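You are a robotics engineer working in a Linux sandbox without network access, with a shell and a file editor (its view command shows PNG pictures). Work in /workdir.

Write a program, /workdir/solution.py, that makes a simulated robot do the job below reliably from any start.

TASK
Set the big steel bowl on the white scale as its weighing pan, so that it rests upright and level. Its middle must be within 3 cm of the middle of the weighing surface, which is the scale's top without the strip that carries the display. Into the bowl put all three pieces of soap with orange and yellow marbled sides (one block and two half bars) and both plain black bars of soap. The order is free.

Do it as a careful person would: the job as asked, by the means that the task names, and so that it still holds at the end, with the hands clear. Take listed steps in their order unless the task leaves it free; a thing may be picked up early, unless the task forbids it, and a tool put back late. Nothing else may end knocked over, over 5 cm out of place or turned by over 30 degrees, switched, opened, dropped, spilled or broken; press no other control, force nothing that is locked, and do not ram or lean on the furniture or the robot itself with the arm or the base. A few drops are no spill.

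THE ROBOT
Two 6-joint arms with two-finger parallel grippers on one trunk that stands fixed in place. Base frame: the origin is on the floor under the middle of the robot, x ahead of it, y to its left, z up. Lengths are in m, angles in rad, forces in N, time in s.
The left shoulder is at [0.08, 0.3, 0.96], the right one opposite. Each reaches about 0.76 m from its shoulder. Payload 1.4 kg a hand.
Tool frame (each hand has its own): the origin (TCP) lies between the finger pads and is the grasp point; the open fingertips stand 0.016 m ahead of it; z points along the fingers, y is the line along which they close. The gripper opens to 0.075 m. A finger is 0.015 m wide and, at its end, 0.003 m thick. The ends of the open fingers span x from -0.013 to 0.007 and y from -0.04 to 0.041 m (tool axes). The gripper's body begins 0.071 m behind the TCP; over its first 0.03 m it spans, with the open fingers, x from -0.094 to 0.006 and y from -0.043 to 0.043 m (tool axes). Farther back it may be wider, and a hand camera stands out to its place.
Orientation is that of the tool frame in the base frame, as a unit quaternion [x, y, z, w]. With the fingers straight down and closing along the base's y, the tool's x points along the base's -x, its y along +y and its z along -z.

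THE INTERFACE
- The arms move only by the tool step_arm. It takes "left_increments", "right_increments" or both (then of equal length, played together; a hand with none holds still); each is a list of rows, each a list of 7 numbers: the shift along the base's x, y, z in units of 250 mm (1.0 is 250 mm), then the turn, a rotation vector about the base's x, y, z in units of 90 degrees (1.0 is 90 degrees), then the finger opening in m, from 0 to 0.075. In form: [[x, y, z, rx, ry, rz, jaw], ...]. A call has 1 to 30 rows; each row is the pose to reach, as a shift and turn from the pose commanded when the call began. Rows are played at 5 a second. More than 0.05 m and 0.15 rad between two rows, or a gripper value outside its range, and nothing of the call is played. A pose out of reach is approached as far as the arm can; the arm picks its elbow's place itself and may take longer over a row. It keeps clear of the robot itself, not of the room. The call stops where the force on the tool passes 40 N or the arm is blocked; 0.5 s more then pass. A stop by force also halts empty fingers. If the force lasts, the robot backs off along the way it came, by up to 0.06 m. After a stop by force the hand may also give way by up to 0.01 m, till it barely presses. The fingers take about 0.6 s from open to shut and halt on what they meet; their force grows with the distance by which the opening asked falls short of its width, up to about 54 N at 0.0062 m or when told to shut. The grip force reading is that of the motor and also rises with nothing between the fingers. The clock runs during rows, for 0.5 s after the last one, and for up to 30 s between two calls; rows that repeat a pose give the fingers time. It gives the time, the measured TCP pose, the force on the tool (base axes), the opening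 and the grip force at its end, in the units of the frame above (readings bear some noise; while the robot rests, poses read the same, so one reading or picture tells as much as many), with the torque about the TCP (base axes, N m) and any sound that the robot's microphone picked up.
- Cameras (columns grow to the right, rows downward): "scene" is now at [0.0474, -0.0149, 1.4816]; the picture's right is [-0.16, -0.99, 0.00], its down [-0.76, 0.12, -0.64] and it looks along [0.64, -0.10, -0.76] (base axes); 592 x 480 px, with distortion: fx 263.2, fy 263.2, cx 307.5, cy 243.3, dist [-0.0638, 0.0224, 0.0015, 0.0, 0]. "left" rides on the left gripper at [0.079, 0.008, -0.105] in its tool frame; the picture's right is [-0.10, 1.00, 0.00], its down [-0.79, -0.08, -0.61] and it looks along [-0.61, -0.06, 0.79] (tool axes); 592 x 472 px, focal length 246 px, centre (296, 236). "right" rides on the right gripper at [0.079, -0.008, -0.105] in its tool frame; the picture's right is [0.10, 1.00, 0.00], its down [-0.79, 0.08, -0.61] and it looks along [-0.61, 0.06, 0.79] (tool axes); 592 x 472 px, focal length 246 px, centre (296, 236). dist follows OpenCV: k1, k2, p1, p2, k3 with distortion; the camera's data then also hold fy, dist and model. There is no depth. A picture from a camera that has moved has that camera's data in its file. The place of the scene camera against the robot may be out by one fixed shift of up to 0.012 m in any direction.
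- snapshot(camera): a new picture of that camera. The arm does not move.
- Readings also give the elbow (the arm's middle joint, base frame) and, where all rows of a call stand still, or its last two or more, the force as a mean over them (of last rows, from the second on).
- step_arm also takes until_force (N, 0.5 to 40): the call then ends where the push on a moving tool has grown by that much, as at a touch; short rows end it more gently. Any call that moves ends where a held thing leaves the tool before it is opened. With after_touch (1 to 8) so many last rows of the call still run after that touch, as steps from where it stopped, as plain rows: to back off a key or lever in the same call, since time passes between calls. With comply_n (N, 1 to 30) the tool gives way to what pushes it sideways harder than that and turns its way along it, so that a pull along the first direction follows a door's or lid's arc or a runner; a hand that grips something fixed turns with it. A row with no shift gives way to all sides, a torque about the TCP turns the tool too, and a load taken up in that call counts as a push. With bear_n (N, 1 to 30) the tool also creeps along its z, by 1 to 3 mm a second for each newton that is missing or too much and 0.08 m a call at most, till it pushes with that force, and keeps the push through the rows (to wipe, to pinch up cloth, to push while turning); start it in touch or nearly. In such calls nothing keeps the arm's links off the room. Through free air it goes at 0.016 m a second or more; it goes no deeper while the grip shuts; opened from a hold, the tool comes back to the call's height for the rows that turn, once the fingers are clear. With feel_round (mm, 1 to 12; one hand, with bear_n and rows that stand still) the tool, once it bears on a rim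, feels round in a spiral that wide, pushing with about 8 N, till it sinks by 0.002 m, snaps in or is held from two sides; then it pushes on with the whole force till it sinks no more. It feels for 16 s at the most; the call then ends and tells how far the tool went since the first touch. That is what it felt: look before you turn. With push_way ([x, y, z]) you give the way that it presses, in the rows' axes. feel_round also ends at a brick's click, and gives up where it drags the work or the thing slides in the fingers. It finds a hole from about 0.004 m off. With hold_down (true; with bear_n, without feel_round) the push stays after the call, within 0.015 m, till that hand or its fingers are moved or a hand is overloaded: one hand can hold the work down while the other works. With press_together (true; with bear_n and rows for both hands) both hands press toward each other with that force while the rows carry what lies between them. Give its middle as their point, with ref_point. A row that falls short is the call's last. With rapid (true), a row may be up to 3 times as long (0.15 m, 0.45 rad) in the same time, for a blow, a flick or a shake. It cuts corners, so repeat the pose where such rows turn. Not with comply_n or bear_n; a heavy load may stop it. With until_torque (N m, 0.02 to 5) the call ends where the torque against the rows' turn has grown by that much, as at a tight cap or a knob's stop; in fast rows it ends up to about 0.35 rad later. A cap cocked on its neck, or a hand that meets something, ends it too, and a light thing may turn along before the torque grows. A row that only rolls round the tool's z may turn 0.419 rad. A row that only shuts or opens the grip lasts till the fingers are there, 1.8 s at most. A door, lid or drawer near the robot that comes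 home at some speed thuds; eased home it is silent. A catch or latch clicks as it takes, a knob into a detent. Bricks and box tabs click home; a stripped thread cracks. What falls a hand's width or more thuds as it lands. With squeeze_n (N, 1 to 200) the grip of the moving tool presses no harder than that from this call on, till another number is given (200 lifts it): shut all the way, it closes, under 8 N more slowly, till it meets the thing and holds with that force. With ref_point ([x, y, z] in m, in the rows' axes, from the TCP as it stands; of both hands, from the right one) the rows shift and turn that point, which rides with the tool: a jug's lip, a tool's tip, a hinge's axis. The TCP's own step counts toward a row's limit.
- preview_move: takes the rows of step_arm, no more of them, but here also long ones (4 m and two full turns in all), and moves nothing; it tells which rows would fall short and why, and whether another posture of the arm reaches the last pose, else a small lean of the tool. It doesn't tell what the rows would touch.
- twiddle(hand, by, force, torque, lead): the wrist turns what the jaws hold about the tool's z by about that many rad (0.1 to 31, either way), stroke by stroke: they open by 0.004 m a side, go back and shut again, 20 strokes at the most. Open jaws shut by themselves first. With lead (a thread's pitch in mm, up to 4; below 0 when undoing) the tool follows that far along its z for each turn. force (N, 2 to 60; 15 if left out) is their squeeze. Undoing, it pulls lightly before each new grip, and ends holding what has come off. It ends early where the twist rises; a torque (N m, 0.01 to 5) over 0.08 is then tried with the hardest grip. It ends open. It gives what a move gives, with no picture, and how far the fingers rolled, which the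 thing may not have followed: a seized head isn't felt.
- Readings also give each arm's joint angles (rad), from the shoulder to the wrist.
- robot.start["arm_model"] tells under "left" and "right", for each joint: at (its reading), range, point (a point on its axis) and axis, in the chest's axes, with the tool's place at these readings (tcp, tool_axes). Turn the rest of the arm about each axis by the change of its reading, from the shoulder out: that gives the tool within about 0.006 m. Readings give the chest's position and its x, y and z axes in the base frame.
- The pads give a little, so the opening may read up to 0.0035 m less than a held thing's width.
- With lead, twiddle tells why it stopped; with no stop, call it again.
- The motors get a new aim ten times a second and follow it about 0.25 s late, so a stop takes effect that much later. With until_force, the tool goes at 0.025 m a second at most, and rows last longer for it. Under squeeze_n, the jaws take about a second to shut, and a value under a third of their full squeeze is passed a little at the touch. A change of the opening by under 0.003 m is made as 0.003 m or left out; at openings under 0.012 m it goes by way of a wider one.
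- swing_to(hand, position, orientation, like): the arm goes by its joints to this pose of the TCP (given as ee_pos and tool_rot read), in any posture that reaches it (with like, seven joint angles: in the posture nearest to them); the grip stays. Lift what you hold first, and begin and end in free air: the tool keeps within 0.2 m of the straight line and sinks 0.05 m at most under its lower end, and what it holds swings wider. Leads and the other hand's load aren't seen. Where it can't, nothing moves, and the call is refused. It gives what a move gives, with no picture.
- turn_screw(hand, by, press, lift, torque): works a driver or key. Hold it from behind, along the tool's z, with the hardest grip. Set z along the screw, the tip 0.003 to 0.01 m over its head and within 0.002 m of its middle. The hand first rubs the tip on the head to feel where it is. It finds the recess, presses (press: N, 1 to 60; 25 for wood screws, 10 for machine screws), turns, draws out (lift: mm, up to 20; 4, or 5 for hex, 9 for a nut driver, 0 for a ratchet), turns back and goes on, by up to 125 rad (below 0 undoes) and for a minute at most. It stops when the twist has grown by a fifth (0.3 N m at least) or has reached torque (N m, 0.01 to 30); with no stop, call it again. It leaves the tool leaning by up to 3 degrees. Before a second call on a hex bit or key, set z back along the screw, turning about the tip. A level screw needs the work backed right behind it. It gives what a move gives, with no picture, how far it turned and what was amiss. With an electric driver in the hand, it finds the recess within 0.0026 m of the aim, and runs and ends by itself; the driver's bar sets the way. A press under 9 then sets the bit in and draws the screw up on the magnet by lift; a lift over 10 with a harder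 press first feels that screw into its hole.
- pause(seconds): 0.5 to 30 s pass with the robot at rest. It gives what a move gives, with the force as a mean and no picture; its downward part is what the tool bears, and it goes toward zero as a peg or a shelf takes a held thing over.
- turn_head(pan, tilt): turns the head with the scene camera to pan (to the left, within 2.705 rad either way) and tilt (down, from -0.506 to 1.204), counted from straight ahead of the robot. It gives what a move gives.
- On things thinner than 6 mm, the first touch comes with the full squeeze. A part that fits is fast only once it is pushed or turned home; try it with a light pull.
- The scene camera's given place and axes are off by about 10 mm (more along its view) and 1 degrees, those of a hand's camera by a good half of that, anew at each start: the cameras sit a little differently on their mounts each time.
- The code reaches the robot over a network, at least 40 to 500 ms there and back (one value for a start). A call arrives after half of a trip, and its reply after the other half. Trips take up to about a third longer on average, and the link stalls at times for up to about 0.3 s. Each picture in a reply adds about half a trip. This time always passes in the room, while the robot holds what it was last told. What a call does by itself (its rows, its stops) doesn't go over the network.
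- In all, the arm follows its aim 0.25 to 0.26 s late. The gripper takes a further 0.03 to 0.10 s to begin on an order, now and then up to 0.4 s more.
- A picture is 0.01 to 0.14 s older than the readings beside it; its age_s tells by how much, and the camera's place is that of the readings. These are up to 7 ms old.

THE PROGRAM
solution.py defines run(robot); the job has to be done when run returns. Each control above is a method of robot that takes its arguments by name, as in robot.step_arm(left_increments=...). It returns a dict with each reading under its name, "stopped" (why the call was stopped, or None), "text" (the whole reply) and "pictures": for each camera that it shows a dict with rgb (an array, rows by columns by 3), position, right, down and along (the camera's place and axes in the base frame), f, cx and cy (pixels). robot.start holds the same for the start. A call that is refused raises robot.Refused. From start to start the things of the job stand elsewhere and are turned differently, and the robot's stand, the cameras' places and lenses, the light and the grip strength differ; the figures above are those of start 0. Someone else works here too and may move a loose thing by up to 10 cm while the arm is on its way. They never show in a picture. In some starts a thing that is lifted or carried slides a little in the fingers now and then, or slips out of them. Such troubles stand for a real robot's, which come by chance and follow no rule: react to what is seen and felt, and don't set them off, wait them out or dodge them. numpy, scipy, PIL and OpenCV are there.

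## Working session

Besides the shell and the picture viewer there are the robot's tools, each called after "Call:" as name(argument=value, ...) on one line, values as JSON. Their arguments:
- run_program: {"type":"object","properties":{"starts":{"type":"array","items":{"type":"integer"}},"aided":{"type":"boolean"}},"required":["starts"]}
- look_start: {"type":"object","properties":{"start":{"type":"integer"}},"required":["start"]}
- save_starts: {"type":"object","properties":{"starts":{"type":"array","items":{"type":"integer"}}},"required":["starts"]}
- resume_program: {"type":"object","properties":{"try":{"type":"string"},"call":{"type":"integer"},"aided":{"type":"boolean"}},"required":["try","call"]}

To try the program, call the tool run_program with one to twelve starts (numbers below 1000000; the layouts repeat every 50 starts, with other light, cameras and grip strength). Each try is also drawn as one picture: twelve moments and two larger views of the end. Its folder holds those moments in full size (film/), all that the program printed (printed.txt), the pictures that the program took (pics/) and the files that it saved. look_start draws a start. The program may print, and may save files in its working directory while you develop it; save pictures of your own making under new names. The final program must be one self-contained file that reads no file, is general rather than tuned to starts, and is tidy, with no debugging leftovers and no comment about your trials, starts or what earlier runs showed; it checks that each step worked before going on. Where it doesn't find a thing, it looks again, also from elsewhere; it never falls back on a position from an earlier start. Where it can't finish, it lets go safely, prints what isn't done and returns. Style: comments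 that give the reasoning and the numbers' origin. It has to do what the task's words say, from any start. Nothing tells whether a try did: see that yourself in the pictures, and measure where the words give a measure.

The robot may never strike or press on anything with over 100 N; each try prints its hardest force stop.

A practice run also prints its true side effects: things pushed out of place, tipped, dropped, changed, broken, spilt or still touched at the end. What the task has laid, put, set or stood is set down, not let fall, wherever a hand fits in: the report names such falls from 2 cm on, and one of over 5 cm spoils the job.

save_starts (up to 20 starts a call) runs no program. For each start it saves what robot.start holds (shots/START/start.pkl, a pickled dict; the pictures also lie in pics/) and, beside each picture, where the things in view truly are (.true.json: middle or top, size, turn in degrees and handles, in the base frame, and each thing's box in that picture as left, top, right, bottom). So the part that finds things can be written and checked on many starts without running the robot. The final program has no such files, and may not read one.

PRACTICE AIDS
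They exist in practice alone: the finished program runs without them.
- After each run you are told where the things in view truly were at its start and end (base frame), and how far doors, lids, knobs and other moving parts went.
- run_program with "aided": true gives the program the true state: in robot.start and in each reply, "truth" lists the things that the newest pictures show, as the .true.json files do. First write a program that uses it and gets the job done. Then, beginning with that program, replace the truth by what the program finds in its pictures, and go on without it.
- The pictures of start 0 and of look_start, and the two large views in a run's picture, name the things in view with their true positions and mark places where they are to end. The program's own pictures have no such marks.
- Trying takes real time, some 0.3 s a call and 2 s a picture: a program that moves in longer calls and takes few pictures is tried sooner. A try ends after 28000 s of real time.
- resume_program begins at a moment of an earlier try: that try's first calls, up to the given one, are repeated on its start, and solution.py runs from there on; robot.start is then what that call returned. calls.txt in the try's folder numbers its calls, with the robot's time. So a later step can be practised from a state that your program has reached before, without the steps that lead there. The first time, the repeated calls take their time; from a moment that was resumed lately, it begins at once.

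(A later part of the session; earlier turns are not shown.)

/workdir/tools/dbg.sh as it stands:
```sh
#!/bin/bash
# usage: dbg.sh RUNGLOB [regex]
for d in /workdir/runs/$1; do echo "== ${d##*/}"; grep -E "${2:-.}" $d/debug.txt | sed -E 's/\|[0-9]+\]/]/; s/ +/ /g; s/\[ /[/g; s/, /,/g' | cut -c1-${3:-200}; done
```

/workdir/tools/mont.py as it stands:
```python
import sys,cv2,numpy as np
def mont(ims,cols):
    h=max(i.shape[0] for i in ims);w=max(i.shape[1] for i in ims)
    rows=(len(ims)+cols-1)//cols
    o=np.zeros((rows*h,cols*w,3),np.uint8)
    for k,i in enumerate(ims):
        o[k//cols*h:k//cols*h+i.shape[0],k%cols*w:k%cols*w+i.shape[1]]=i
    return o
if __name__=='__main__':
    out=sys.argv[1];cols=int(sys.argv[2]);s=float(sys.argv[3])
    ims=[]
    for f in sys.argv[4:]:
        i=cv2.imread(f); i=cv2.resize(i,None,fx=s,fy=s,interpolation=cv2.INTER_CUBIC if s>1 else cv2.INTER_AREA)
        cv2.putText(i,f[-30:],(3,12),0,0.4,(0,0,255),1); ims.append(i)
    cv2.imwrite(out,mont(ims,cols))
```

View /workdir/runs/038_start121/film.png

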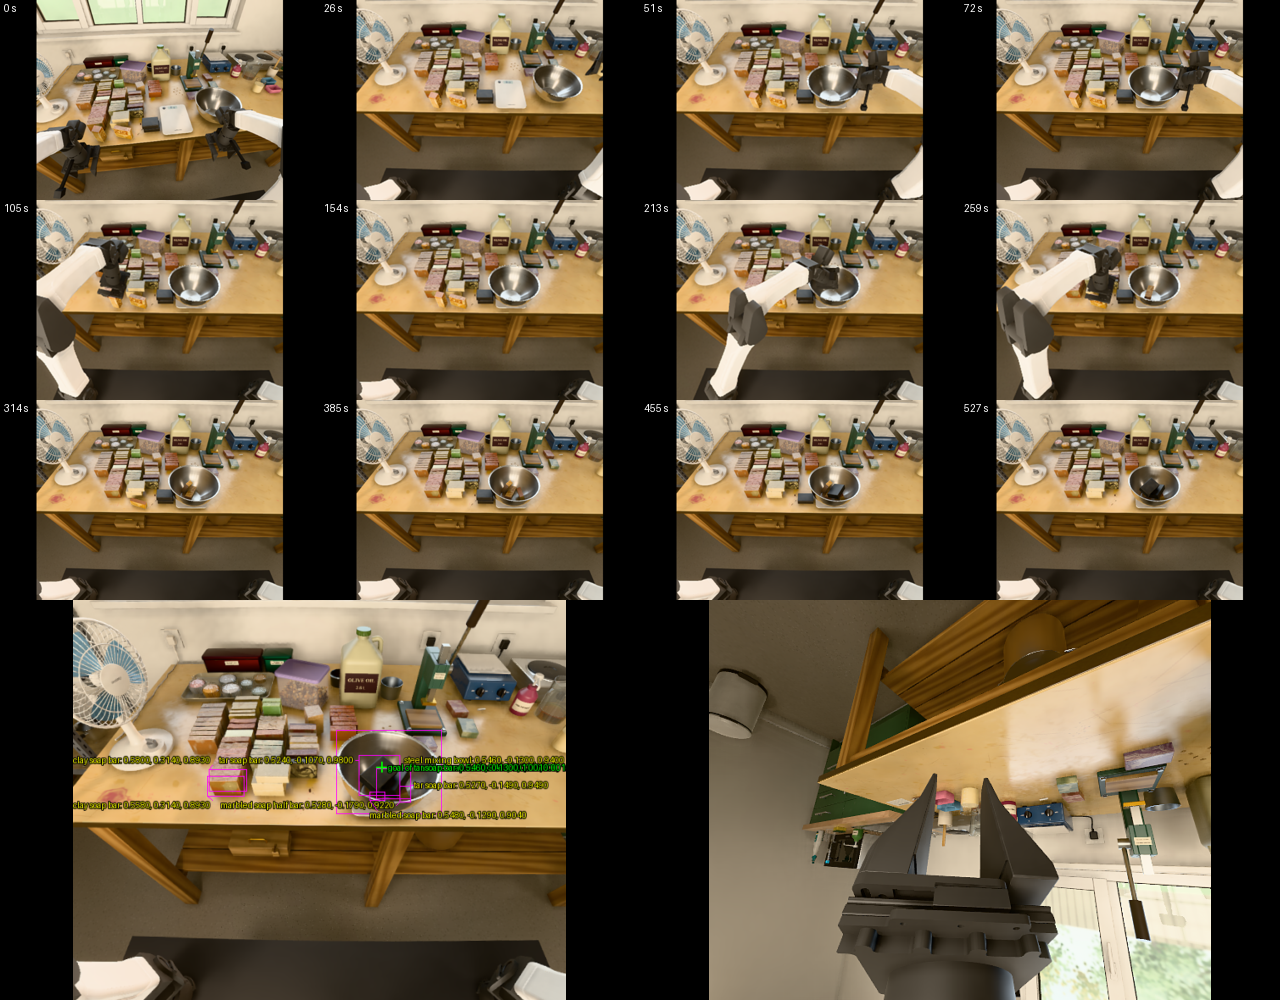

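Call:
run_program(starts=[122,123,124,126,127,128,129,130,131,132,133,134], aided=true)

```text
start 122: the program ran to its end; ended at 531 s after 331 calls; force stops 0; side effects: none; picture: runs/039_start122/film.png
truly, at the start (base frame, m): steel mixing bowl middle [0.593, -0.378, 0.922], turned -1.0 degrees; kitchen scale pan top [0.562, -0.08, 0.878], turned 90.0 degrees; marbled soap half bar middle [0.496, 0.21, 0.916], turned -90.0 degrees; marbled soap half bar middle [0.495, 0.209, 0.879], turned -90.0 degrees; marbled soap bar middle [0.475, 0.362, 0.904], turned -113.0 degrees; tar soap bar middle [0.54, 0.067, 0.9], turned -90.0 degrees; tar soap bar middle [0.536, 0.061, 0.873], turned -90.0 degrees; clay soap bar middle [0.558, 0.364, 0.893], turned -90.0 degrees; plain soap bar middle [0.577, 0.241, 0.873], turned -90.0 degrees; plain soap bar middle [0.577, 0.24, 0.9], turned -90.0 degrees; clay soap bar middle [0.58, 0.364, 0.893], turned -90.0 degrees; plain soap bar middle [0.579, 0.223, 0.929], turned -90.0 degrees; rose soap bar middle [0.602, 0.365, 0.893], turned -90.0 degrees; rose soap bar middle [0.622, 0.364, 0.892], turned -90.0 degrees; sage soap bar middle [0.645, 0.26, 0.893], turned -90.0 degrees; rose soap bar middle [0.645, 0.364, 0.892], turned -90.0 degrees
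truly, at the end (base frame, m): steel mixing bowl middle [0.559, -0.078, 0.94], turned 12.0 degrees; marbled soap half bar middle [0.55, -0.058, 0.9], turned 43.0 degrees; marbled soap half bar middle [0.521, -0.119, 0.925], turned 141.0 degrees; tar soap bar middle [0.557, -0.077, 0.931], turned -49.0 degrees; tar soap bar middle [0.582, -0.07, 0.958], turned -41.0 degrees; clay soap bar middle [0.56, 0.364, 0.893], turned -90.0 degrees; clay soap bar middle [0.582, 0.364, 0.893], turned -90.0 degrees; rose soap bar middle [0.603, 0.365, 0.893], turned -90.0 degrees; rose soap bar middle [0.623, 0.364, 0.892], turned -90.0 degrees
truly, parts that move: press lever turns from 0 (shut) to 90 (open) degrees: -0 at the start, -0 to -0 on the way, -0 at the end; press ram slides from 0 (shut) to 38 (open) mm: -0 at the start, -0 to -0 on the way, -0 at the end; kitchen scale tare button slides from 0 (shut) to 2 (open) mm: -0 at the start, -0 to -0 on the way, -0 at the end
Looking again, because the load slipped out of the fingers.
The bowl stands on the scale with all five pieces of soap in it.

start 123: the program ran to its end; ended at 434 s after 290 calls; force stops 0; side effects: none; picture: runs/039_start123/film.png
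truly, at the start (base frame, m): steel mixing bowl middle [0.578, -0.325, 0.922], turned 2.0 degrees; kitchen scale pan top [0.562, -0.08, 0.878], turned 90.0 degrees; marbled soap half bar middle [0.496, 0.21, 0.916], turned -90.0 degrees; marbled soap half bar middle [0.495, 0.209, 0.879], turned -90.0 degrees; marbled soap bar middle [0.489, 0.374, 0.904], turned -83.0 degrees; tar soap bar middle [0.54, 0.067, 0.9], turned -90.0 degrees; tar soap bar middle [0.536, 0.061, 0.873], turned -90.0 degrees; clay soap bar middle [0.558, 0.364, 0.893], turned -90.0 degrees; plain soap bar middle [0.577, 0.241, 0.873], turned -90.0 degrees; plain soap bar middle [0.577, 0.24, 0.9], turned -90.0 degrees; clay soap bar middle [0.58, 0.364, 0.893], turned -90.0 degrees; plain soap bar middle [0.579, 0.223, 0.929], turned -90.0 degrees; rose soap bar middle [0.602, 0.365, 0.893], turned -90.0 degrees; rose soap bar middle [0.622, 0.364, 0.892], turned -90.0 degrees; sage soap bar middle [0.645, 0.26, 0.893], turned -90.0 degrees; rose soap bar middle [0.645, 0.364, 0.892], turned -90.0 degrees
truly, at the end (base frame, m): steel mixing bowl middle [0.554, -0.071, 0.94], turned -3.0 degrees; marbled soap half bar middle [0.537, -0.095, 0.904], turned 161.0 degrees; marbled soap half bar middle [0.581, -0.042, 0.916], turned 161.0 degrees; marbled soap bar middle [0.555, -0.065, 0.898], turned 53.0 degrees; tar soap bar middle [0.551, -0.073, 0.942], turned -46.0 degrees; tar soap bar middle [0.596, -0.029, 0.943], turned -38.0 degrees; clay soap bar middle [0.558, 0.364, 0.893], turned -90.0 degrees; clay soap bar middle [0.58, 0.364, 0.893], turned -90.0 degrees; rose soap bar middle [0.602, 0.365, 0.893], turned -90.0 degrees; rose soap bar middle [0.622, 0.364, 0.892],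 turned -90.0 degrees; plain soap bar middle [0.579, 0.225, 0.929], turned -91.0 degrees; plain soap bar middle [0.577, 0.241, 0.9], turned -90.0 degrees
truly, parts that move: press lever turns from 0 (shut) to 90 (open) degrees: -0 at the start, -0 to -0 on the way, -0 at the end; press ram slides from 0 (shut) to 38 (open) mm: -0 at the start, -0 to -0 on the way, -0 at the end; kitchen scale tare button slides from 0 (shut) to 2 (open) mm: -0 at the start, -0 to -0 on the way, -0 at the end
The bowl stands on the scale with all five pieces of soap in it.

start 124: the program ran to its end; ended at 447 s after 301 calls; force stops 0; side effects: marbled soap half bar was let fall 4 cm into its place; picture: runs/039_start124/film.png
truly, at the start (base frame, m): steel mixing bowl middle [0.619, -0.312, 0.922], turned -2.0 degrees; kitchen scale pan top [0.612, -0.08, 0.878], turned 90.0 degrees; marbled soap half bar middle [0.546, 0.21, 0.916], turned -90.0 degrees; marbled soap half bar middle [0.545, 0.209, 0.879], turned -90.0 degrees; marbled soap bar middle [0.547, 0.368, 0.904], turned 101.0 degrees; tar soap bar middle [0.59, 0.067, 0.9], turned -90.0 degrees; tar soap bar middle [0.586, 0.061, 0.873], turned -90.0 degrees; clay soap bar middle [0.608, 0.364, 0.893], turned -90.0 degrees; plain soap bar middle [0.627, 0.241, 0.873], turned -90.0 degrees; plain soap bar middle [0.627, 0.24, 0.9], turned -90.0 degrees; clay soap bar middle [0.63, 0.364, 0.893], turned -90.0 degrees; plain soap bar middle [0.629, 0.223, 0.929], turned -90.0 degrees; rose soap bar middle [0.652, 0.365, 0.893], turned -90.0 degrees; rose soap bar middle [0.672, 0.364, 0.892], turned -90.0 degrees; sage soap bar middle [0.695, 0.26, 0.893], turned -90.0 degrees;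 rose soap bar middle [0.695, 0.364, 0.892], turned -90.0 degrees
truly, at the end (base frame, m): steel mixing bowl middle [0.606, -0.073, 0.94], turned -2.0 degrees; marbled soap half bar middle [0.616, -0.052, 0.9], turned 172.0 degrees; marbled soap half bar middle [0.58, -0.109, 0.918], turned 171.0 degrees; marbled soap bar middle [0.602, -0.083, 0.901], turned -118.0 degrees; tar soap bar middle [0.611, -0.071, 0.931], turned -30.0 degrees; tar soap bar middle [0.61, -0.049, 0.958], turned -31.0 degrees; clay soap bar middle [0.608, 0.364, 0.893], turned -90.0 degrees; clay soap bar middle [0.63, 0.364, 0.893], turned -90.0 degrees
truly, parts that move: press lever turns from 0 (shut) to 90 (open) degrees: -0 at the start, -0 to -0 on the way, -0 at the end; press ram slides from 0 (shut) to 38 (open) mm: -0 at the start, -0 to -0 on the way, -0 at the end; kitchen scale tare button slides from 0 (shut) to 2 (open) mm: -0 at the start, -0 to -0 on the way, -0 at the end
The bowl stands on the scale with all five pieces of soap in it.

start 126: the program ran to its end; ended at 450 s after 303 calls; force stops 0; side effects: none; picture: runs/039_start126/film.png
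truly, at the start (base frame, m): steel mixing bowl middle [0.64, -0.26, 0.922], turned -90.0 degrees; kitchen scale pan top [0.612, -0.03, 0.878], turned 90.0 degrees; marbled soap half bar middle [0.546, 0.26, 0.916], turned -90.0 degrees; marbled soap half bar middle [0.545, 0.259, 0.879], turned -90.0 degrees; marbled soap bar middle [0.546, 0.368, 0.904], turned 145.0 degrees; tar soap bar middle [0.59, 0.117, 0.9], turned -90.0 degrees; tar soap bar middle [0.586, 0.111, 0.873], turned -90.0 degrees; plain soap bar middle [0.627, 0.29, 0.9], turned -90.0 degrees; plain soap bar middle [0.627, 0.291, 0.873], turned -90.0 degrees; plain soap bar middle [0.629, 0.273, 0.929], turned -90.0 degrees; clay soap bar middle [0.608, 0.414, 0.893], turned -90.0 degrees; clay soap bar middle [0.63, 0.414, 0.893], turned -90.0 degrees; rose soap bar middle [0.652, 0.415, 0.893], turned -90.0 degrees; sage soap bar middle [0.695, 0.31, 0.893], turned -90.0 degrees; rose soap bar middle [0.672, 0.414, 0.892], turned -90.0 degrees; charcoal soap bar middle [0.679, 0.199, 0.893], turned -90.0 degrees
truly, at the end (base frame, m): steel mixing bowl middle [0.613, -0.027, 0.94], turned -93.0 degrees; marbled soap half bar middle [0.609, -0.059, 0.904], turned -165.0 degrees; marbled soap half bar middle [0.619, 0.026, 0.916], turned -155.0 degrees; marbled soap bar middle [0.608, -0.015, 0.902], turned 107.0 degrees; tar soap bar middle [0.618, -0.038, 0.934], turned -40.0 degrees; tar soap bar middle [0.594, -0.019, 0.965], turned -41.0 degrees; clay soap bar middle [0.608, 0.414, 0.893], turned -90.0 degrees; clay soap bar middle [0.63, 0.414, 0.893], turned -90.0 degrees
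truly, parts that move: press lever turns from 0 (shut) to 90 (open) degrees: -0 at the start, -0 to -0 on the way, -0 at the end; press ram slides from 0 (shut) to 38 (open) mm: -0 at the start, -0 to -0 on the way, -0 at the end; kitchen scale tare button slides from 0 (shut) to 2 (open) mm: -0 at the start, -0 to -0 on the way, -0 at the end
The bowl stands on the scale with all five pieces of soap in it.

start 127: the program ran to its end; ended at 503 s after 297 calls; force stops 0; side effects: none; picture: runs/039_start127/film.png
truly, at the start (base frame, m): steel mixing bowl middle [0.59, -0.31, 0.922], turned -90.0 degrees; kitchen scale pan top [0.562, -0.08, 0.878], turned 90.0 degrees; marbled soap half bar middle [0.496, 0.21, 0.916], turned -90.0 degrees; marbled soap half bar middle [0.495, 0.209, 0.879], turned -90.0 degrees; marbled soap bar middle [0.487, 0.336, 0.904], turned -80.0 degrees; tar soap bar middle [0.54, 0.067, 0.9], turned -90.0 degrees; tar soap bar middle [0.536, 0.061, 0.873], turned -90.0 degrees; clay soap bar middle [0.558, 0.364, 0.893], turned -90.0 degrees; plain soap bar middle [0.577, 0.241, 0.873], turned -90.0 degrees; plain soap bar middle [0.577, 0.24, 0.9], turned -90.0 degrees; clay soap bar middle [0.58, 0.364, 0.893], turned -90.0 degrees; plain soap bar middle [0.579, 0.223, 0.929], turned -90.0 degrees; rose soap bar middle [0.602, 0.365, 0.893], turned -90.0 degrees; rose soap bar middle [0.622, 0.364, 0.892], turned -90.0 degrees; sage soap bar middle [0.645, 0.26, 0.893], turned -90.0 degrees; rose soap bar middle [0.645, 0.364, 0.892], turned -90.0 degrees
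truly, at the end (base frame, m): steel mixing bowl middle [0.565, -0.076, 0.94], turned -90.0 degrees; marbled soap half bar middle [0.55, -0.094, 0.902], turned 158.0 degrees; marbled soap half bar middle [0.588, -0.04, 0.918], turned 159.0 degrees; marbled soap bar middle [0.571, -0.069, 0.898], turned 50.0 degrees; tar soap bar middle [0.561, -0.067, 0.943], turned -46.0 degrees; tar soap bar middle [0.526, -0.111, 0.935], turned -47.0 degrees; clay soap bar middle [0.558, 0.364, 0.893], turned -90.0 degrees; clay soap bar middle [0.58, 0.364, 0.893], turned -90.0 degrees; rose soap bar middle [0.602, 0.365, 0.893], turned -90.0 degrees; rose soap bar middle [0.622, 0.364, 0.892], turned -90.0 degrees
truly, parts that move: press lever turns from 0 (shut) to 90 (open) degrees: -0 at the start, -0 to -0 on the way, -0 at the end; press ram slides from 0 (shut) to 38 (open) mm: -0 at the start, -0 to -0 on the way, -0 at the end; kitchen scale tare button slides from 0 (shut) to 2 (open) mm: -0 at the start, -0 to -0 on the way, -0 at the end
The bowl stands on the scale with all five pieces of soap in it.

start 128: the program ran to its end; ended at 557 s after 334 calls; force stops 0; side effects: none; picture: runs/039_start128/film.png
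truly, at the start (base frame, m): steel mixing bowl middle [0.592, -0.334, 0.922], turned -92.0 degrees; kitchen scale pan top [0.562, -0.03, 0.878], turned 90.0 degrees; marbled soap half bar middle [0.496, 0.26, 0.916], turned -90.0 degrees; marbled soap half bar middle [0.495, 0.259, 0.879], turned -90.0 degrees; marbled soap bar middle [0.493, 0.428, 0.904], turned -83.0 degrees; tar soap bar middle [0.54, 0.117, 0.9], turned -90.0 degrees; tar soap bar middle [0.536, 0.111, 0.873], turned -90.0 degrees; plain soap bar middle [0.577, 0.291, 0.873], turned -90.0 degrees; plain soap bar middle [0.577, 0.29, 0.9], turned -90.0 degrees; plain soap bar middle [0.579, 0.273, 0.929], turned -90.0 degrees; clay soap bar middle [0.58, 0.414, 0.893], turned -90.0 degrees; rose soap bar middle [0.602, 0.415, 0.893], turned -90.0 degrees; rose soap bar middle [0.622, 0.414, 0.892], turned -90.0 degrees; sage soap bar middle [0.645, 0.31, 0.893], turned -90.0 degrees; charcoal soap bar middle [0.629, 0.199, 0.893], turned -90.0 degrees; rose soap bar middle [0.645, 0.414, 0.892], turned -90.0 degrees
truly, at the end (base frame, m): steel mixing bowl middle [0.554, -0.028, 0.94], turned -89.0 degrees; marbled soap half bar middle [0.579, -0.003, 0.909], turned 166.0 degrees; marbled soap half bar middle [0.531, -0.051, 0.91], turned 166.0 degrees; marbled soap bar middle [0.551, -0.029, 0.898], turned 58.0 degrees; tar soap bar middle [0.536, -0.027, 0.941], turned -44.0 degrees; tar soap bar middle [0.588, 0.012, 0.938], turned -32.0 degrees; clay soap bar middle [0.558, 0.414, 0.893], turned -90.0 degrees; clay soap bar middle [0.58, 0.414, 0.893], turned -90.0 degrees; rose soap bar middle [0.602, 0.415, 0.893], turned -90.0 degrees; plain soap bar middle [0.579, 0.273, 0.929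], turned -90.0 degrees; rose soap bar middle [0.622, 0.414, 0.892], turned -90.0 degrees; plain soap bar middle [0.577, 0.29, 0.9], turned -90.0 degrees; plain soap bar middle [0.577, 0.291, 0.873], turned -90.0 degrees; rose soap bar middle [0.645, 0.414, 0.892], turned -90.0 degrees
truly, parts that move: press lever turns from 0 (shut) to 90 (open) degrees: -0 at the start, -0 to -0 on the way, -0 at the end; press ram slides from 0 (shut) to 38 (open) mm: -0 at the start, -0 to -0 on the way, -0 at the end; kitchen scale tare button slides from 0 (shut) to 2 (open) mm: -0 at the start, -0 to -0 on the way, -0 at the end
The bowl stands on the scale with all five pieces of soap in it.

start 129: the program ran to its end; ended at 475 s after 286 calls; force stops 0; side effects: marbled soap half bar was let fall 2 cm into its place; picture: runs/039_start129/film.png
truly, at the start (base frame, m): steel mixing bowl middle [0.576, -0.436, 0.922], turned 173.0 degrees; kitchen scale pan top [0.562, -0.13, 0.878], turned 90.0 degrees; marbled soap half bar middle [0.496, 0.16, 0.916], turned -90.0 degrees; marbled soap half bar middle [0.495, 0.159, 0.879], turned -90.0 degrees; marbled soap bar middle [0.488, 0.274, 0.904], turned -53.0 degrees; tar soap bar middle [0.54, 0.017, 0.9], turned -90.0 degrees; tar soap bar middle [0.536, 0.011, 0.873], turned -90.0 degrees; clay soap bar middle [0.558, 0.314, 0.893], turned -90.0 degrees; clay soap bar middle [0.58, 0.314, 0.893], turned -90.0 degrees; plain soap bar middle [0.577, 0.191, 0.873], turned -90.0 degrees; plain soap bar middle [0.577, 0.19, 0.9], turned -90.0 degrees; rose soap bar middle [0.602, 0.315, 0.893], turned -90.0 degrees; plain soap bar middle [0.579, 0.173, 0.929], turned -90.0 degrees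; rose soap bar middle [0.622, 0.314, 0.892], turned -90.0 degrees; kitchen scale middle [0.58, -0.13, 0.869], turned 90.0 degrees; rose soap bar middle [0.645, 0.314, 0.892], turned -90.0 degrees
truly, at the end (base frame, m): steel mixing bowl middle [0.552, -0.127, 0.94], turned -177.0 degrees; marbled soap half bar middle [0.563, -0.098, 0.907], turned 168.0 degrees; marbled soap half bar middle [0.534, -0.156, 0.911], turned 165.0 degrees; marbled soap bar middle [0.55, -0.125, 0.902], turned 56.0 degrees; tar soap bar middle [0.554, -0.127, 0.943], turned -40.0 degrees; tar soap bar middle [0.537, -0.127, 0.97], turned -37.0 degrees; clay soap bar middle [0.558, 0.314, 0.893], turned -90.0 degrees; clay soap bar middle [0.58, 0.314, 0.893], turned -90.0 degrees; rose soap bar middle [0.602, 0.315, 0.893], turned -90.0 degrees
truly, parts that move: kitchen scale tare button slides from 0 (shut) to 2 (open) mm: -0 at the start, -0 to -0 on the way, -0 at the end; press lever turns from 0 (shut) to 90 (open) degrees: -0 at the start, -0 to -0 on the way, -0 at the end; press ram slides from 0 (shut) to 38 (open) mm: -0 at the start, -0 to -0 on the way, -0 at the end
The bowl stands on the scale with all five pieces of soap in it.

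start 130: the program ran to its end; ended at 630 s after 346 calls; force stops 0; side effects: none; picture: runs/039_start130/film.png
truly, at the start (base frame, m): steel mixing bowl middle [0.59, -0.36, 0.922], turned -90.0 degrees; kitchen scale pan top [0.562, -0.13, 0.878], turned 90.0 degrees; marbled soap half bar middle [0.496, 0.16, 0.916], turned -90.0 degrees; marbled soap half bar middle [0.495, 0.159, 0.879], turned -90.0 degrees; marbled soap bar middle [0.49, 0.334, 0.904], turned 180.0 degrees; tar soap bar middle [0.54, 0.017, 0.9], turned -90.0 degrees; tar soap bar middle [0.536, 0.011, 0.873], turned -90.0 degrees; clay soap bar middle [0.558, 0.314, 0.893], turned -90.0 degrees; clay soap bar middle [0.58, 0.314, 0.893], turned -90.0 degrees; plain soap bar middle [0.577, 0.191, 0.873], turned -90.0 degrees; plain soap bar middle [0.577, 0.19, 0.9], turned -90.0 degrees; rose soap bar middle [0.602, 0.315, 0.893], turned -90.0 degrees; plain soap bar middle [0.579, 0.173, 0.929], turned -90.0 degrees; rose soap bar middle [0.622, 0.314, 0.892], turned -90.0 degrees; kitchen scale middle [0.58, -0.13, 0.869], turned 90.0 degrees; rose soap bar middle [0.645, 0.314, 0.892], turned -90.0 degrees
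truly, at the end (base frame, m): steel mixing bowl middle [0.557, -0.125, 0.94], turned -91.0 degrees; marbled soap half bar middle [0.537, -0.156, 0.931], turned 58.0 degrees; marbled soap half bar middle [0.543, -0.143, 0.901], turned 161.0 degrees; marbled soap bar middle [0.56, -0.114, 0.902], turned 53.0 degrees; tar soap bar middle [0.588, -0.099, 0.926], turned -41.0 degrees; tar soap bar middle [0.544, -0.136, 0.958], turned -50.0 degrees; clay soap bar middle [0.558, 0.314, 0.893], turned -90.0 degrees; clay soap bar middle [0.58, 0.314, 0.893], turned -90.0 degrees; rose soap bar middle [0.602, 0.315, 0.893], turned -90.0 degrees
truly, parts that move: kitchen scale tare button slides from 0 (shut) to 2 (open) mm: -0 at the start, -0 to -0 on the way, -0 at the end; press lever turns from 0 (shut) to 90 (open) degrees: -0 at the start, -0 to -0 on the way, -0 at the end; press ram slides from 0 (shut) to 38 (open) mm: -0 at the start, -0 to -0 on the way, -0 at the end
Looking again, because the load slipped out of the fingers.
Looking again, because the load slipped out of the fingers.
The bowl stands on the scale with all five pieces of soap in it.

start 131: the program ran to its end; ended at 591 s after 305 calls; force stops 0; side effects: none; picture: runs/039_start131/film.png
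truly, at the start (base frame, m): steel mixing bowl middle [0.514, -0.378, 0.922], turned -86.0 degrees; kitchen scale pan top [0.512, -0.13, 0.878], turned 90.0 degrees; marbled soap half bar middle [0.446, 0.16, 0.916], turned -90.0 degrees; marbled soap half bar middle [0.445, 0.159, 0.879], turned -90.0 degrees; marbled soap bar middle [0.431, 0.261, 0.904], turned -147.0 degrees; tar soap bar middle [0.49, 0.017, 0.9], turned -90.0 degrees; tar soap bar middle [0.486, 0.011, 0.873], turned -90.0 degrees; clay soap bar middle [0.508, 0.314, 0.893], turned -90.0 degrees; plain soap bar middle [0.527, 0.191, 0.873], turned -90.0 degrees; plain soap bar middle [0.527, 0.19, 0.9], turned -90.0 degrees; clay soap bar middle [0.53, 0.314, 0.893], turned -90.0 degrees; plain soap bar middle [0.529, 0.173, 0.929], turned -90.0 degrees; rose soap bar middle [0.552, 0.315, 0.893], turned -90.0 degrees; rose soap bar middle [0.572, 0.314, 0.892], turned -90.0 degrees; sage soap bar middle [0.595, 0.21, 0.893], turned -90.0 degrees; rose soap bar middle [0.595, 0.314, 0.892], turned -90.0 degrees
truly, at the end (base frame, m): steel mixing bowl middle [0.517, -0.121, 0.94], turned -91.0 degrees; marbled soap half bar middle [0.538, -0.094, 0.928], turned -136.0 degrees; marbled soap half bar middle [0.496, -0.148, 0.909], turned 148.0 degrees; marbled soap bar middle [0.518, -0.112, 0.901], turned -142.0 degrees; tar soap bar middle [0.479, -0.153, 0.933], turned -52.0 degrees; tar soap bar middle [0.562, -0.1, 0.95], turned -39.0 degrees; clay soap bar middle [0.508, 0.314, 0.893], turned -90.0 degrees; clay soap bar middle [0.53, 0.314, 0.893], turned -90.0 degrees; rose soap bar middle [0.552, 0.315, 0.893], turned -90.0 degrees; rose soap bar middle [0.572, 0.314, 0.892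], turned -90.0 degrees; rose soap bar middle [0.595, 0.314, 0.892], turned -90.0 degrees; plain soap bar middle [0.527, 0.191, 0.9], turned -90.0 degrees; plain soap bar middle [0.529, 0.174, 0.929], turned -90.0 degrees; rose soap bar middle [0.621, 0.315, 0.893], turned -90.0 degrees; desk fan vanes middle [0.689, 0.63, 1.125], turned to 0.0 degrees (shut 0.0, open 180.0); plain soap bar middle [0.526, 0.192, 0.873], turned -90.0 degrees
truly, parts that move: press lever turns from 0 (shut) to 90 (open) degrees: -0 at the start, -0 to -0 on the way, -0 at the end; press ram slides from 0 (shut) to 38 (open) mm: -0 at the start, -0 to -0 on the way, -0 at the end; kitchen scale tare button slides from 0 (shut) to 2 (open) mm: -0 at the start, -0 to -0 on the way, -0 at the end; desk fan vanes turns from 0 (shut) to 180 (open) degrees: 0 at the start, 0 to 0 on the way, 0 at the end
The bowl stands on the scale with all five pieces of soap in it.

start 132: the program ran to its end; ended at 452 s after 277 calls; force stops 0; side effects: none; picture: runs/039_start132/film.png
truly, at the start (base frame, m): steel mixing bowl middle [0.59, -0.321, 0.922], turned 89.0 degrees; kitchen scale pan top [0.562, -0.08, 0.878], turned 90.0 degrees; marbled soap half bar middle [0.496, 0.21, 0.916], turned -90.0 degrees; marbled soap half bar middle [0.495, 0.209, 0.879], turned -90.0 degrees; marbled soap bar middle [0.489, 0.304, 0.904], turned -17.0 degrees; tar soap bar middle [0.54, 0.067, 0.9], turned -90.0 degrees; tar soap bar middle [0.536, 0.061, 0.873], turned -90.0 degrees; clay soap bar middle [0.558, 0.364, 0.893], turned -90.0 degrees; plain soap bar middle [0.577, 0.241, 0.873], turned -90.0 degrees; plain soap bar middle [0.577, 0.24, 0.9], turned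 -90.0 degrees; clay soap bar middle [0.58, 0.364, 0.893], turned -90.0 degrees; plain soap bar middle [0.579, 0.223, 0.929], turned -90.0 degrees; rose soap bar middle [0.602, 0.365, 0.893], turned -90.0 degrees; rose soap bar middle [0.622, 0.364, 0.892], turned -90.0 degrees; sage soap bar middle [0.645, 0.26, 0.893], turned -90.0 degrees; rose soap bar middle [0.645, 0.364, 0.892], turned -90.0 degrees
truly, at the end (base frame, m): steel mixing bowl middle [0.554, -0.073, 0.94], turned 90.0 degrees; marbled soap half bar middle [0.576, -0.05, 0.906], turned 164.0 degrees; marbled soap half bar middle [0.534, -0.096, 0.907], turned 167.0 degrees; marbled soap bar middle [0.551, -0.073, 0.904], turned -122.0 degrees; tar soap bar middle [0.548, -0.066, 0.945], turned -34.0 degrees; tar soap bar middle [0.557, -0.04, 0.964], turned -36.0 degrees; clay soap bar middle [0.558, 0.364, 0.893], turned -90.0 degrees; clay soap bar middle [0.58, 0.364, 0.893], turned -90.0 degrees; rose soap bar middle [0.602, 0.365, 0.893], turned -90.0 degrees
truly, parts that move: press lever turns from 0 (shut) to 90 (open) degrees: -0 at the start, -0 to -0 on the way, -0 at the end; press ram slides from 0 (shut) to 38 (open) mm: -0 at the start, -0 to -0 on the way, -0 at the end; kitchen scale tare button slides from 0 (shut) to 2 (open) mm: -0 at the start, -0 to -0 on the way, -0 at the end
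The bowl stands on the scale with all five pieces of soap in it.

start 133: the program ran to its end; ended at 424 s after 272 calls; force stops 0; side effects: none; picture: runs/039_start133/film.png
truly, at the start (base frame, m): steel mixing bowl middle [0.579, -0.359, 0.922], turned -10.0 degrees; kitchen scale pan top [0.562, -0.08, 0.878], turned 90.0 degrees; marbled soap half bar middle [0.496, 0.21, 0.916], turned -90.0 degrees; marbled soap half bar middle [0.495, 0.209, 0.879], turned -90.0 degrees; marbled soap bar middle [0.481, 0.366, 0.904], turned 114.0 degrees; tar soap bar middle [0.54, 0.067, 0.9], turned -90.0 degrees; tar soap bar middle [0.536, 0.061, 0.873], turned -90.0 degrees; clay soap bar middle [0.558, 0.364, 0.893], turned -90.0 degrees; plain soap bar middle [0.577, 0.241, 0.873], turned -90.0 degrees; plain soap bar middle [0.577, 0.24, 0.9], turned -90.0 degrees; clay soap bar middle [0.58, 0.364, 0.893], turned -90.0 degrees; plain soap bar middle [0.579, 0.223, 0.929], turned -90.0 degrees; rose soap bar middle [0.602, 0.365, 0.893], turned -90.0 degrees; rose soap bar middle [0.622, 0.364, 0.892], turned -90.0 degrees; sage soap bar middle [0.645, 0.26, 0.893], turned -90.0 degrees; rose soap bar middle [0.645, 0.364, 0.892], turned -90.0 degrees
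truly, at the end (base frame, m): steel mixing bowl middle [0.56, -0.073, 0.94], turned -10.0 degrees; marbled soap half bar middle [0.545, -0.088, 0.9], turned 155.0 degrees; marbled soap half bar middle [0.588, -0.02, 0.921], turned 153.0 degrees; marbled soap bar middle [0.569, -0.063, 0.901], turned -134.0 degrees; tar soap bar middle [0.55, -0.071, 0.931], turned -32.0 degrees; tar soap bar middle [0.585, -0.051, 0.957], turned -38.0 degrees; clay soap bar middle [0.558, 0.364, 0.893], turned -90.0 degrees; clay soap bar middle [0.58, 0.364, 0.893], turned -90.0 degrees; rose soap bar middle [0.602, 0.365, 0.893], turned -90.0 degrees; rose soap bar middle [0.622, 0.364, 0.892], turned -90.0 degrees; rose soap bar middle [0.645, 0.364, 0.892], turned -90.0 degrees; plain soap bar middle [0.579, 0.223, 0.929], turned -90.0 degrees; plain soap bar middle [0.577, 0.24, 0.9], turned -90.0 degrees
truly, parts that move: press lever turns from 0 (shut) to 90 (open) degrees: -0 at the start, -0 to -0 on the way, -0 at the end; press ram slides from 0 (shut) to 38 (open) mm: -0 at the start, -0 to -0 on the way, -0 at the end; kitchen scale tare button slides from 0 (shut) to 2 (open) mm: -0 at the start, -0 to -0 on the way, -0 at the end
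The bowl stands on the scale with all five pieces of soap in it.

start 134: the program ran to its end; ended at 452 s after 300 calls; force stops 0; side effects: none; picture: runs/039_start134/film.png
truly, at the start (base frame, m): steel mixing bowl middle [0.641, -0.394, 0.922], turned -89.0 degrees; kitchen scale pan top [0.612, -0.13, 0.878], turned 90.0 degrees; marbled soap half bar middle [0.546, 0.16, 0.916], turned -90.0 degrees; marbled soap half bar middle [0.545, 0.159, 0.879], turned -90.0 degrees; marbled soap bar middle [0.538, 0.314, 0.904], turned -138.0 degrees; tar soap bar middle [0.59, 0.017, 0.9], turned -90.0 degrees; tar soap bar middle [0.586, 0.011, 0.873], turned -90.0 degrees; clay soap bar middle [0.608, 0.314, 0.893], turned -90.0 degrees; clay soap bar middle [0.63, 0.314, 0.893], turned -90.0 degrees; plain soap bar middle [0.627, 0.191, 0.873], turned -90.0 degrees; plain soap bar middle [0.627, 0.19, 0.9], turned -90.0 degrees; rose soap bar middle [0.652, 0.315, 0.893], turned -90.0 degrees; plain soap bar middle [0.629, 0.173, 0.929], turned -90.0 degrees; rose soap bar middle [0.672, 0.314, 0.892], turned -90.0 degrees; rose soap bar middle [0.695, 0.314, 0.892], turned -90.0 degrees; sage soap bar middle [0.695, 0.21, 0.893], turned -90.0 degrees
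truly, at the end (base frame, m): steel mixing bowl middle [0.6, -0.119, 0.94], turned -90.0 degrees; marbled soap half bar middle [0.612, -0.074, 0.91], turned -170.0 degrees; marbled soap half bar middle [0.588, -0.15, 0.909], turned -171.0 degrees; marbled soap bar middle [0.598, -0.117, 0.898], turned 87.0 degrees; tar soap bar middle [0.592, -0.127, 0.937], turned -46.0 degrees; tar soap bar middle [0.589, -0.114, 0.963], turned -46.0 degrees; clay soap bar middle [0.608, 0.314, 0.893], turned -90.0 degrees
truly, parts that move: press lever turns from 0 (shut) to 90 (open) degrees: -0 at the start, -0 to -0 on the way, -0 at the end; press ram slides from 0 (shut) to 38 (open) mm: -0 at the start, -0 to -0 on the way, -0 at the end; kitchen scale tare button slides from 0 (shut) to 2 (open) mm: -0 at the start, -0 to -0 on the way, -0 at the end
Looking again, because the bowl is not where it was seen.
The bowl stands on the scale with all five pieces of soap in it.
```

```bash
cd /workdir; tools/dbg.sh 039_start124 "SETBACK|STUDY|release|LAY|feel" 200; tools/dbg.sh 039_start122 "SETBACK|STUDY|release" 200;  tools/dbg.sh 039_start131 "SETBACK|STUDY|SURVEY|END" 200; tools/dbg.sh 039_start128 "SETBACK|STUDY|SURVEY|END|station" 160
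```

```text
== 039_start124
[31] feel 15 lags 5 3 2 4 3 6 11 14 19 side [8 5 0]
[48] feel 16 lags 6 6 4 3 4 5 8 13 17 21 side [12 4 0]
[53] peek release ('ste',[606,-75,943],-3.0,3)
[55] peek released ('ste',[607,-72,940],-3.0,0)
[78] LAY p[-47 -4 71] head -30 tilt 46 bank -12 mid [-25 -19 66] back [-0.333 0.29 0.897] cost 0.083
[102] feel 0 lags -1 -2 -1 -2 -1 -4 -3 -3 -4 -3 -5 side [-2 4 -2] above plan -9 range 14
[103] peek release ('mar',[-23,-15,59],-100.0,84) believed [-23 -20 58] bowl ([607,-72,940],-3.0,0)
[105] peek released ('mar',[-20,-15,31],-91.0,83)
[126] LAY p[-14 45 80] head -28 tilt 46 bank 0 mid [10 37 78] back [-0.433 0.23 0.872] cost 0.088
[145] feel 0 lags -3 -2 -4 -5 -4 -4 -3 -3 -4 -5 -3 -5 side [-2 2 -2] above plan -16 range 18
[146] peek release ('mar',[15,28,63],172.0,6) believed [16 34 63] bowl ([606,-72,940],-3.0,0)
[148] peek released ('mar',[10,21,22],171.0,1)
[172] LAY p[-53 -25 72] head -24 tilt 47 bank -21 mid [-30 -36 71] back [-0.309 0.298 0.903] cost 0.090
[192] feel 0 lags 5 3 4 -1 1 1 0 1 1 -1 0 side [-1 1 -1] above plan -12 range 6
[193] peek release ('mar',[-29,-37,59],177.0,20) believed [-30 -39 58] bowl ([606,-72,940],-3.0,0)
[195] peek released ('mar',[-27,-39,43],170.0,26)
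[218] LAY p[-31 29 79] head -30 tilt 47 bank 3 mid [-12 11 65] back [-0.371 0.191 0.909] cost 0.067
[242] feel 9 lags -2 -3 -2 -2 -3 -3 -5 -4 -4 -5 -5 -3 0 2 6 side [4 -5 3] above plan -16 range 23
[243] peek release ('mar',[-26,-35,40],170.0,7) believed [-1 0 54] bowl ([606,-72,940],-3.0,0)
[245] peek released ('tar',[4,2,53],-29.0,1)
[271] LAY p[-20 42 95] head -30 tilt 47 bank -0 mid [-5 28 87] back [-0.45 0.261 0.854] cost 0.087
[292] feel 10 lags -1 -2 -2 -2 -1 -1 0 -3 -2 0 3 5 8 side [5 -3 4] above plan -10 range 26
[293] peek release ('tar',[4,25,82],-31.0,3) believed [4 22 82] bowl ([606,-73,940],-2.0,0)
[295] peek released ('tar',[4,24,80],-31.0,1)
== 039_start122
[56] peek release ('ste',[563,-76,941],9.0,1)
[58] peek released ('ste',[564,-76,940],9.0,0)
[78] SETBACK the load slipped out of the fingers ['transfer','lay','travel','_dropplay','play'] [[488,286,1035],[252,-500,1106]]
[88] STUDY 0.58 [-43 399 878] abs [506 313 878] size [88 42 35] yaw 80 tilt 0.0 shift [-5 1 3] true [('marbled soap b',[518,314,879],170.0,90)]
[124] peek release ('mar',[5,-34,39],124.0,100) believed [3 -34 36] bowl ([564,-76,940],10.0,0)
[126] peek released ('mar',[7,-25,31],128.0,90)
[169] peek release ('mar',[-21,24,55],41.0,59) believed [-20 24 56] bowl ([564,-76,940],10.0,0)
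[171] peek released ('mar',[-9,20,22],41.0,1)
[218] peek release ('mar',[-48,-48,67],140.0,2) believed [-47 -49 67] bowl ([564,-76,940],10.0,0)
[220] peek released ('mar',[-42,-41,51],139.0,21)
[268] peek release ('tar',[-2,2,57],-49.0,1) believed [-5 0 58] bowl ([560,-77,940],11.0,0)
[270] peek released ('tar',[-1,2,53],-48.0,1)
[323] peek release ('tar',[22,9,82],-41.0,3) believed [23 8 80] bowl ([559,-78,940],12.0,0)
[325] peek released ('tar',[23,8,80],-41.0,1)
== 039_start131
[4] SURVEY pan [495 -122 878] yaw -0.0 front -115 pile 0 bowl [3 -252 -18] lack[-21,142,874]90/27 lack[-21,142,900]90/27 half[-66,290,879]72/37 half[-66,290,916]72/37 ed b[-79,394,904]152/88
[67] SURVEY pile 0 bowl [3 7 0] lack[-21,145,874]91/27 lack[-21,145,900]91/27 half[-66,290,879]73/37 half[-66,290,916]73/37 ed b[-79,394,904]152/88
[112] SURVEY pile 1 bowl [4 8 0] lack[-21,145,874]91/27 lack[-21,145,900]91/27 half[-66,290,879]72/37 half[-66,290,916]72/37
[158] SURVEY pile 2 bowl [6 7 0] lack[-21,145,874]91/27 lack[-21,145,900]91/27 half[-66,290,878]70/37
[207] SURVEY pile 3 bowl [7 7 0] lack[-21,145,874]90/27 lack[-21,145,900]90/27
[255] SURVEY pile 4 bowl [7 7 0] lack[-24,142,874]90/27
[305] SURVEY pile 5 bowl [7 8 0] 
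[305] END cpu 82
== 039_start128
[4] SURVEY pan [536 -30 878] yaw 0.0 front -112 pile 0 bowl [34 -306 -18] half[-65,289,879]72/37 half[-65,289,916]72/37 lack[-21,142,874]91/27 lack[-21,142,900]
[37] station True [-4 10 0] goal [0 0 0] [('steel mixing b',[547,-27,944],-88.0,6)]
[54] station True [3 2 0] goal [0 0 0] [('steel mixing b',[553,-40,946],-89.0,7)]
[61] SURVEY pile 0 bowl [-9 -19 0] half[-65,289,879]72/37 half[-65,289,916]72/37 lack[-21,141,874]90/27 lack[-21,141,900]90/27 ed b[-66,460,904]35/88
[90] station True [0 6 0] goal [0 0 0] [('steel mixing b',[557,-22,941],-90.0,1)]
[108] station True [-3 0 0] goal [0 0 0] [('steel mixing b',[554,-29,941],-89.0,0)]
[115] SURVEY pile 0 bowl [-4 1 0] lack[-21,145,874]89/27 lack[-21,145,900]89/27 half[-65,289,879]73/37 half[-65,289,916]73/37 ed b[-66,460,904]35/88
[161] SURVEY pile 1 bowl [-4 1 0] lack[-21,145,874]89/27 lack[-21,145,900]89/27 half[-65,289,879]72/37 half[-65,289,916]72/37
[207] SURVEY pile 2 bowl [-4 0 0] lack[-21,145,874]89/27 lack[-21,145,900]89/27 half[-64,289,878]70/37
[250] SURVEY pile 3 bowl [-4 1 0] lack[-21,145,874]89/27 lack[-21,145,900]89/27
[291] SURVEY pile 4 bowl [-4 0 0] lack[-22,141,874]91/27
[334] SURVEY pile 5 bowl [-4 1 0] 
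[334] END cpu 96
```

```bash
cd /workdir; ls runs/039_start124 runs/039_start124/* | head -30; tail -3 runs/039_start124/calls.txt; cat runs/039_start124/printed.txt; ls tools; cat tools/lib.py
```

```text
runs/039_start124/calls.txt
runs/039_start124/debug.txt
runs/039_start124/film.png
runs/039_start124/log.pkl
runs/039_start124/moves.pkl
runs/039_start124/printed.txt
runs/039_start124/solution.py

runs/039_start124:
calls.txt
debug.txt
film
film.png
log.pkl
moves.pkl
pics
printed.txt
solution.py

runs/039_start124/film:
00_0s.png
01_28s.png
02_52s.png
03_74s.png
04_104s.png
05_139s.png
06_167s.png
07_209s.png
08_250s.png
09_323s.png
299 445.8 s step_arm
300 446.9 s turn_head
301 447.0 s snapshot
The bowl stands on the scale with all five pieces of soap in it.
ana.py
carry.py
changes.py
dbg.sh
drop.py
explib.py
feel2.py
feels.py
gripmc.py
handstrays.py
kin.py
landings.py
lib.py
mk.sh
mkresume.py
mont.py
pm.py
pnp.py
restudy.py
show.py
station.py
stock.py
strays.py
studies.py
texture.py
texture2.py
vis.py
import sys,pickle,json,glob,time
sys.path.insert(0,'/workdir/tools')
from mont import mont
src=''.join(open(f).read() for f in sorted(glob.glob('/workdir/src/p?.py')))
open('/tmp/cat.py','w').write(src);exec(compile(src,'/tmp/cat.py','exec'))
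np.set_printoptions(precision=3,suppress=True,linewidth=200)
def start(n): return pickle.load(open(f'/workdir/shots/{n}/start.pkl','rb'))
def truth(n):
    d=json.load(open(f'/workdir/shots/{n}/pics/000_scene.true.json'));return d if isinstance(d,list) else d['things']
def T(t,name): return [o for o in t if name in o['name']]
def bgr(v,s=1,g=1):
    return cv2.resize((255*np.clip(v.rgb[...,::-1],0,1)**g).astype(np.uint8),None,fx=s,fy=s,interpolation=cv2.INTER_CUBIC)
def seg(im,v,A,B,col,s=1):
    a,b=[((v.pixels(np.array(P))+.5)*s-.5)*16 for P in(A,B)]
    for p,q in zip(a,b):
        if abs(np.r_[p,q]).max()<1e6:cv2.line(im,tuple(map(int,p)),tuple(map(int,q)),col,1,cv2.LINE_AA,4)
E12=[(a,b) for a in range(8) for b in range(a+1,8) if bin(a^b).count('1')==1]
def drawbox(im,v,b,col,s=1):
    C=b.corners();seg(im,v,C[[a for a,_ in E12]],C[[a for _,a in E12]],col,s)
def drawrim(im,v,foot,col,s=1):
    a=np.linspace(0,2*np.pi,80)
    for r in(RIM_OUTER,RIM_INNER):
        P=vector(r*np.cos(a),r*np.sin(a),RIM_HEIGHT)+foot;seg(im,v,P[:-1:2],P[1::2],col,s)
def true_room(t,bowl_on=True):
    pan=np.array(T(t,'pan')[0]['top']);o=pan*[1,1,0];k=[x for x in t if x['name']=='marbled soap bar'][0]
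    P=[Box('marbled block',k['centre'],np.radians(k['yaw']+28+90),[.044,.036,.089]),
       Box('marbled half bar',o+[-.066,.29,.916],np.radians(72),[.091,.023,.038]),Box('marbled half bar',o+[-.067,.289,.879],np.radians(72),[.091,.023,.038]),
       Box('black bar',o+[-.022,.147,.9005],np.pi/2,[.088,.058,.027]),Box('black bar',o+[-.026,.141,.8735],np.pi/2,[.088,.058,.027])]
    b=np.array(T(t,'bowl')[0]['centre'])
    r=Room();r.front,r.scale,r.bowl,r.pieces=pan[0]-.114,Box('scale',o+[.018,0,.869],0,SCALE),Bowl(pan if bowl_on else [b[0],b[1],BENCH]),P;return r
def true_stock(pan):
    o=pan*[1,1,0];return [Box('',o+[.016,.312,.901],0,[.06,.108,.082]),Box('',o+[.136,.444,.893],0,[.3,.09,.066]),Box('',o+[.205,.229,.893],0,[.3,.088,.066]),Box('',o+[.22,.34,.893],0,[.3,.09,.066])]
class Fake:
    def __init__(s,n): s.start=start(n)
def describe(R):
    z=R[:,2];return f'tilt {np.degrees(np.arccos(-z[2])):.0f}'
def parked():
    out=[]
    for d in sorted(glob.glob('/workdir/runs/012_start*')):
        L=pickle.load(open(d+'/log.pkl','rb'));n=int(d.split('start')[1]);out.append((n,L['scene']['pictures']['scene']))
    for n in(1,5,15):
        L=pickle.load(open(f'/workdir/runs/007_start{n}/log.pkl','rb'))
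        out.append((n,[e for e in L[1:] if 'scene' in e.get('pictures',{})][0]['pictures']['scene']))
    return out
def unflat(o):
    if isinstance(o,dict) and '_c' in o:
        r=object.__new__(globals()[o['_c']]);r.__dict__.update({'Bowl':{'axes':np.eye(3)},'Room':{'background':None,'settled':[],'decoys':[]}}.get(o['_c'],{}));r.__dict__.update({k:unflat(v) for k,v in o.items() if k!='_c'})
        if 'yaw' in o:r.axes=about(2,o['yaw'])
        return r
    return [unflat(x) for x in o] if isinstance(o,list) else o
def log(d):
    L=pickle.load(open(d+'/log.pkl','rb'))
    for e in L:
        e['run']=d
        for k in('room','piece'):
            if k in e:e[k]=unflat(e[k])
    return L
def view_of(e):
    if e['what']=='survey':
        v=View(e['pic']);v.axes=e.get('axes',v.axes);v.position=v.position+(0 if e['shift'] is None else e['shift']);return v
    if e['what']=='peek':
        p,R=e['pose'];return View(e['pic'],p+R@e['camera'][0],R@e['camera'][1])
    v=View(e['pic'],e['position'],e['axes']);v.seen=np.unpackbits(e['seen'])[:v.seen.size].reshape(v.seen.shape).astype(np.float32);return v
def drawpose(im,v,c,R,size,col,s=1):
    C=placed(CORNERS*size,c,R);seg(im,v,C[[a for a,_ in E12]],C[[a for _,a in E12]],col,s)
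def drawring(im,v,c,R,col,s=1):
    a=np.linspace(0,2*np.pi,120)
    for r in(RIM_OUTER,RIM_INNER):
        P=placed(vector(r*np.cos(a),r*np.sin(a),0),c,R);k=((P-v.position)@v.axes)[:,2]>0.02;k=k[:-1:2]&k[1::2];seg(im,v,P[:-1:2][k],P[1::2][k],col,s)
def picture(e):
    v=view_of(e);im=bgr(v,1,0.8)
    if e['what']=='survey':
        im=bgr(v,2);r=e['room'];drawrim(im,v,r.bowl.foot,(0,255,0),2);drawbox(im,v,r.scale,(0,0,255),2)
        for b in r.pieces:drawbox(im,v,b,(255,0,0),2)
        c=(v.pixels(r.pan+[0,0.1,0])*2).astype(int);im=im[max(0,c[1]-260):c[1]+212,max(0,c[0]-296):c[0]+296]
    elif e['what']=='peek':
        if len(e['load']):
            for q in v.pixels(placed(e['load'],*e['pose'])).astype(int):cv2.circle(im,tuple(map(int,q)),1,(255,0,0),-1)
    else:
        im[v.seen<.5]=im[v.seen<.5]*.6+(60,0,60)
        if e['fits']:
            k=int(np.argmax([f[1]-.0 for f in e['fits']]));pv,sc,tu,sh=e['fits'][k][:4]
            if e['what']=='sight_bowl':drawring(im,v,pv,e['room'].bowl.axes,(0,0,255));drawring(im,v,pv+sh,e['room'].bowl.axes,(0,255,0))
            else:
                p=e['piece'];drawpose(im,v,p.centre,p.axes,p.size,(0,0,255))
                if len(e['fits'][k])>4:drawpose(im,v,pv+sh,*e['fits'][k][4],(0,255,0))
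            cv2.putText(im,'%.2f'%sc,(3,40),0,.6,(0,255,255),2)
    cv2.putText(im,'%s %d %s'%(e['run'][-9:],e['call'],e.get('label',e['what'])),(3,18),0,.6,(0,255,255),2)
    return im
def crop(im,v,c,s,r=110):
    p=(v.pixels(np.array(c))*s).astype(int)+r*s;im=cv2.copyMakeBorder(im,r*s,r*s,r*s,r*s,0);p=np.clip(p,r*s,np.array(im.shape[1::-1])-r*s);return im[p[1]-r*s:p[1]+r*s,p[0]-r*s:p[0]+r*s]
def study_views(e,L):
    """room with head view and the two hand views of a logged study"""
    S=[x for x in L if x['what']=='survey' and 'label' not in x and x['call']<=e['call']][-1]
    room=e['room'];j=object.__new__(Job);j.room=room;room.view=j.judged(view_of(S))
    piece=min(room.pieces,key=lambda p:length(p.centre-e['piece'].centre))
    return room,piece,[j.judged(view_of(dict(k,what='look')),piece) for k in e['looks']]
def study_picture(room,piece,views,found,shift,txt='',r=130):
    ims=[]
    for v,s,sh in [(room.view,4,0)]+[(v,1,shift) for v in views]:
        im=bgr(v,s,0.8);drawbox(im,v,piece,(0,0,255),s)
        for o in room.pieces:
            if o is not piece:drawbox(im,v,o,(255,0,0),s)
        drawbox(im,v,found.moved(sh),(0,255,0),s)
        c=crop(im,v,piece.centre,s,r if s==1 else r//3);ims.append(cv2.resize(c,(2*r,2*r)))
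    im=np.hstack(ims);cv2.putText(im,txt,(3,16),0,.5,(0,255,255),2);return im
```

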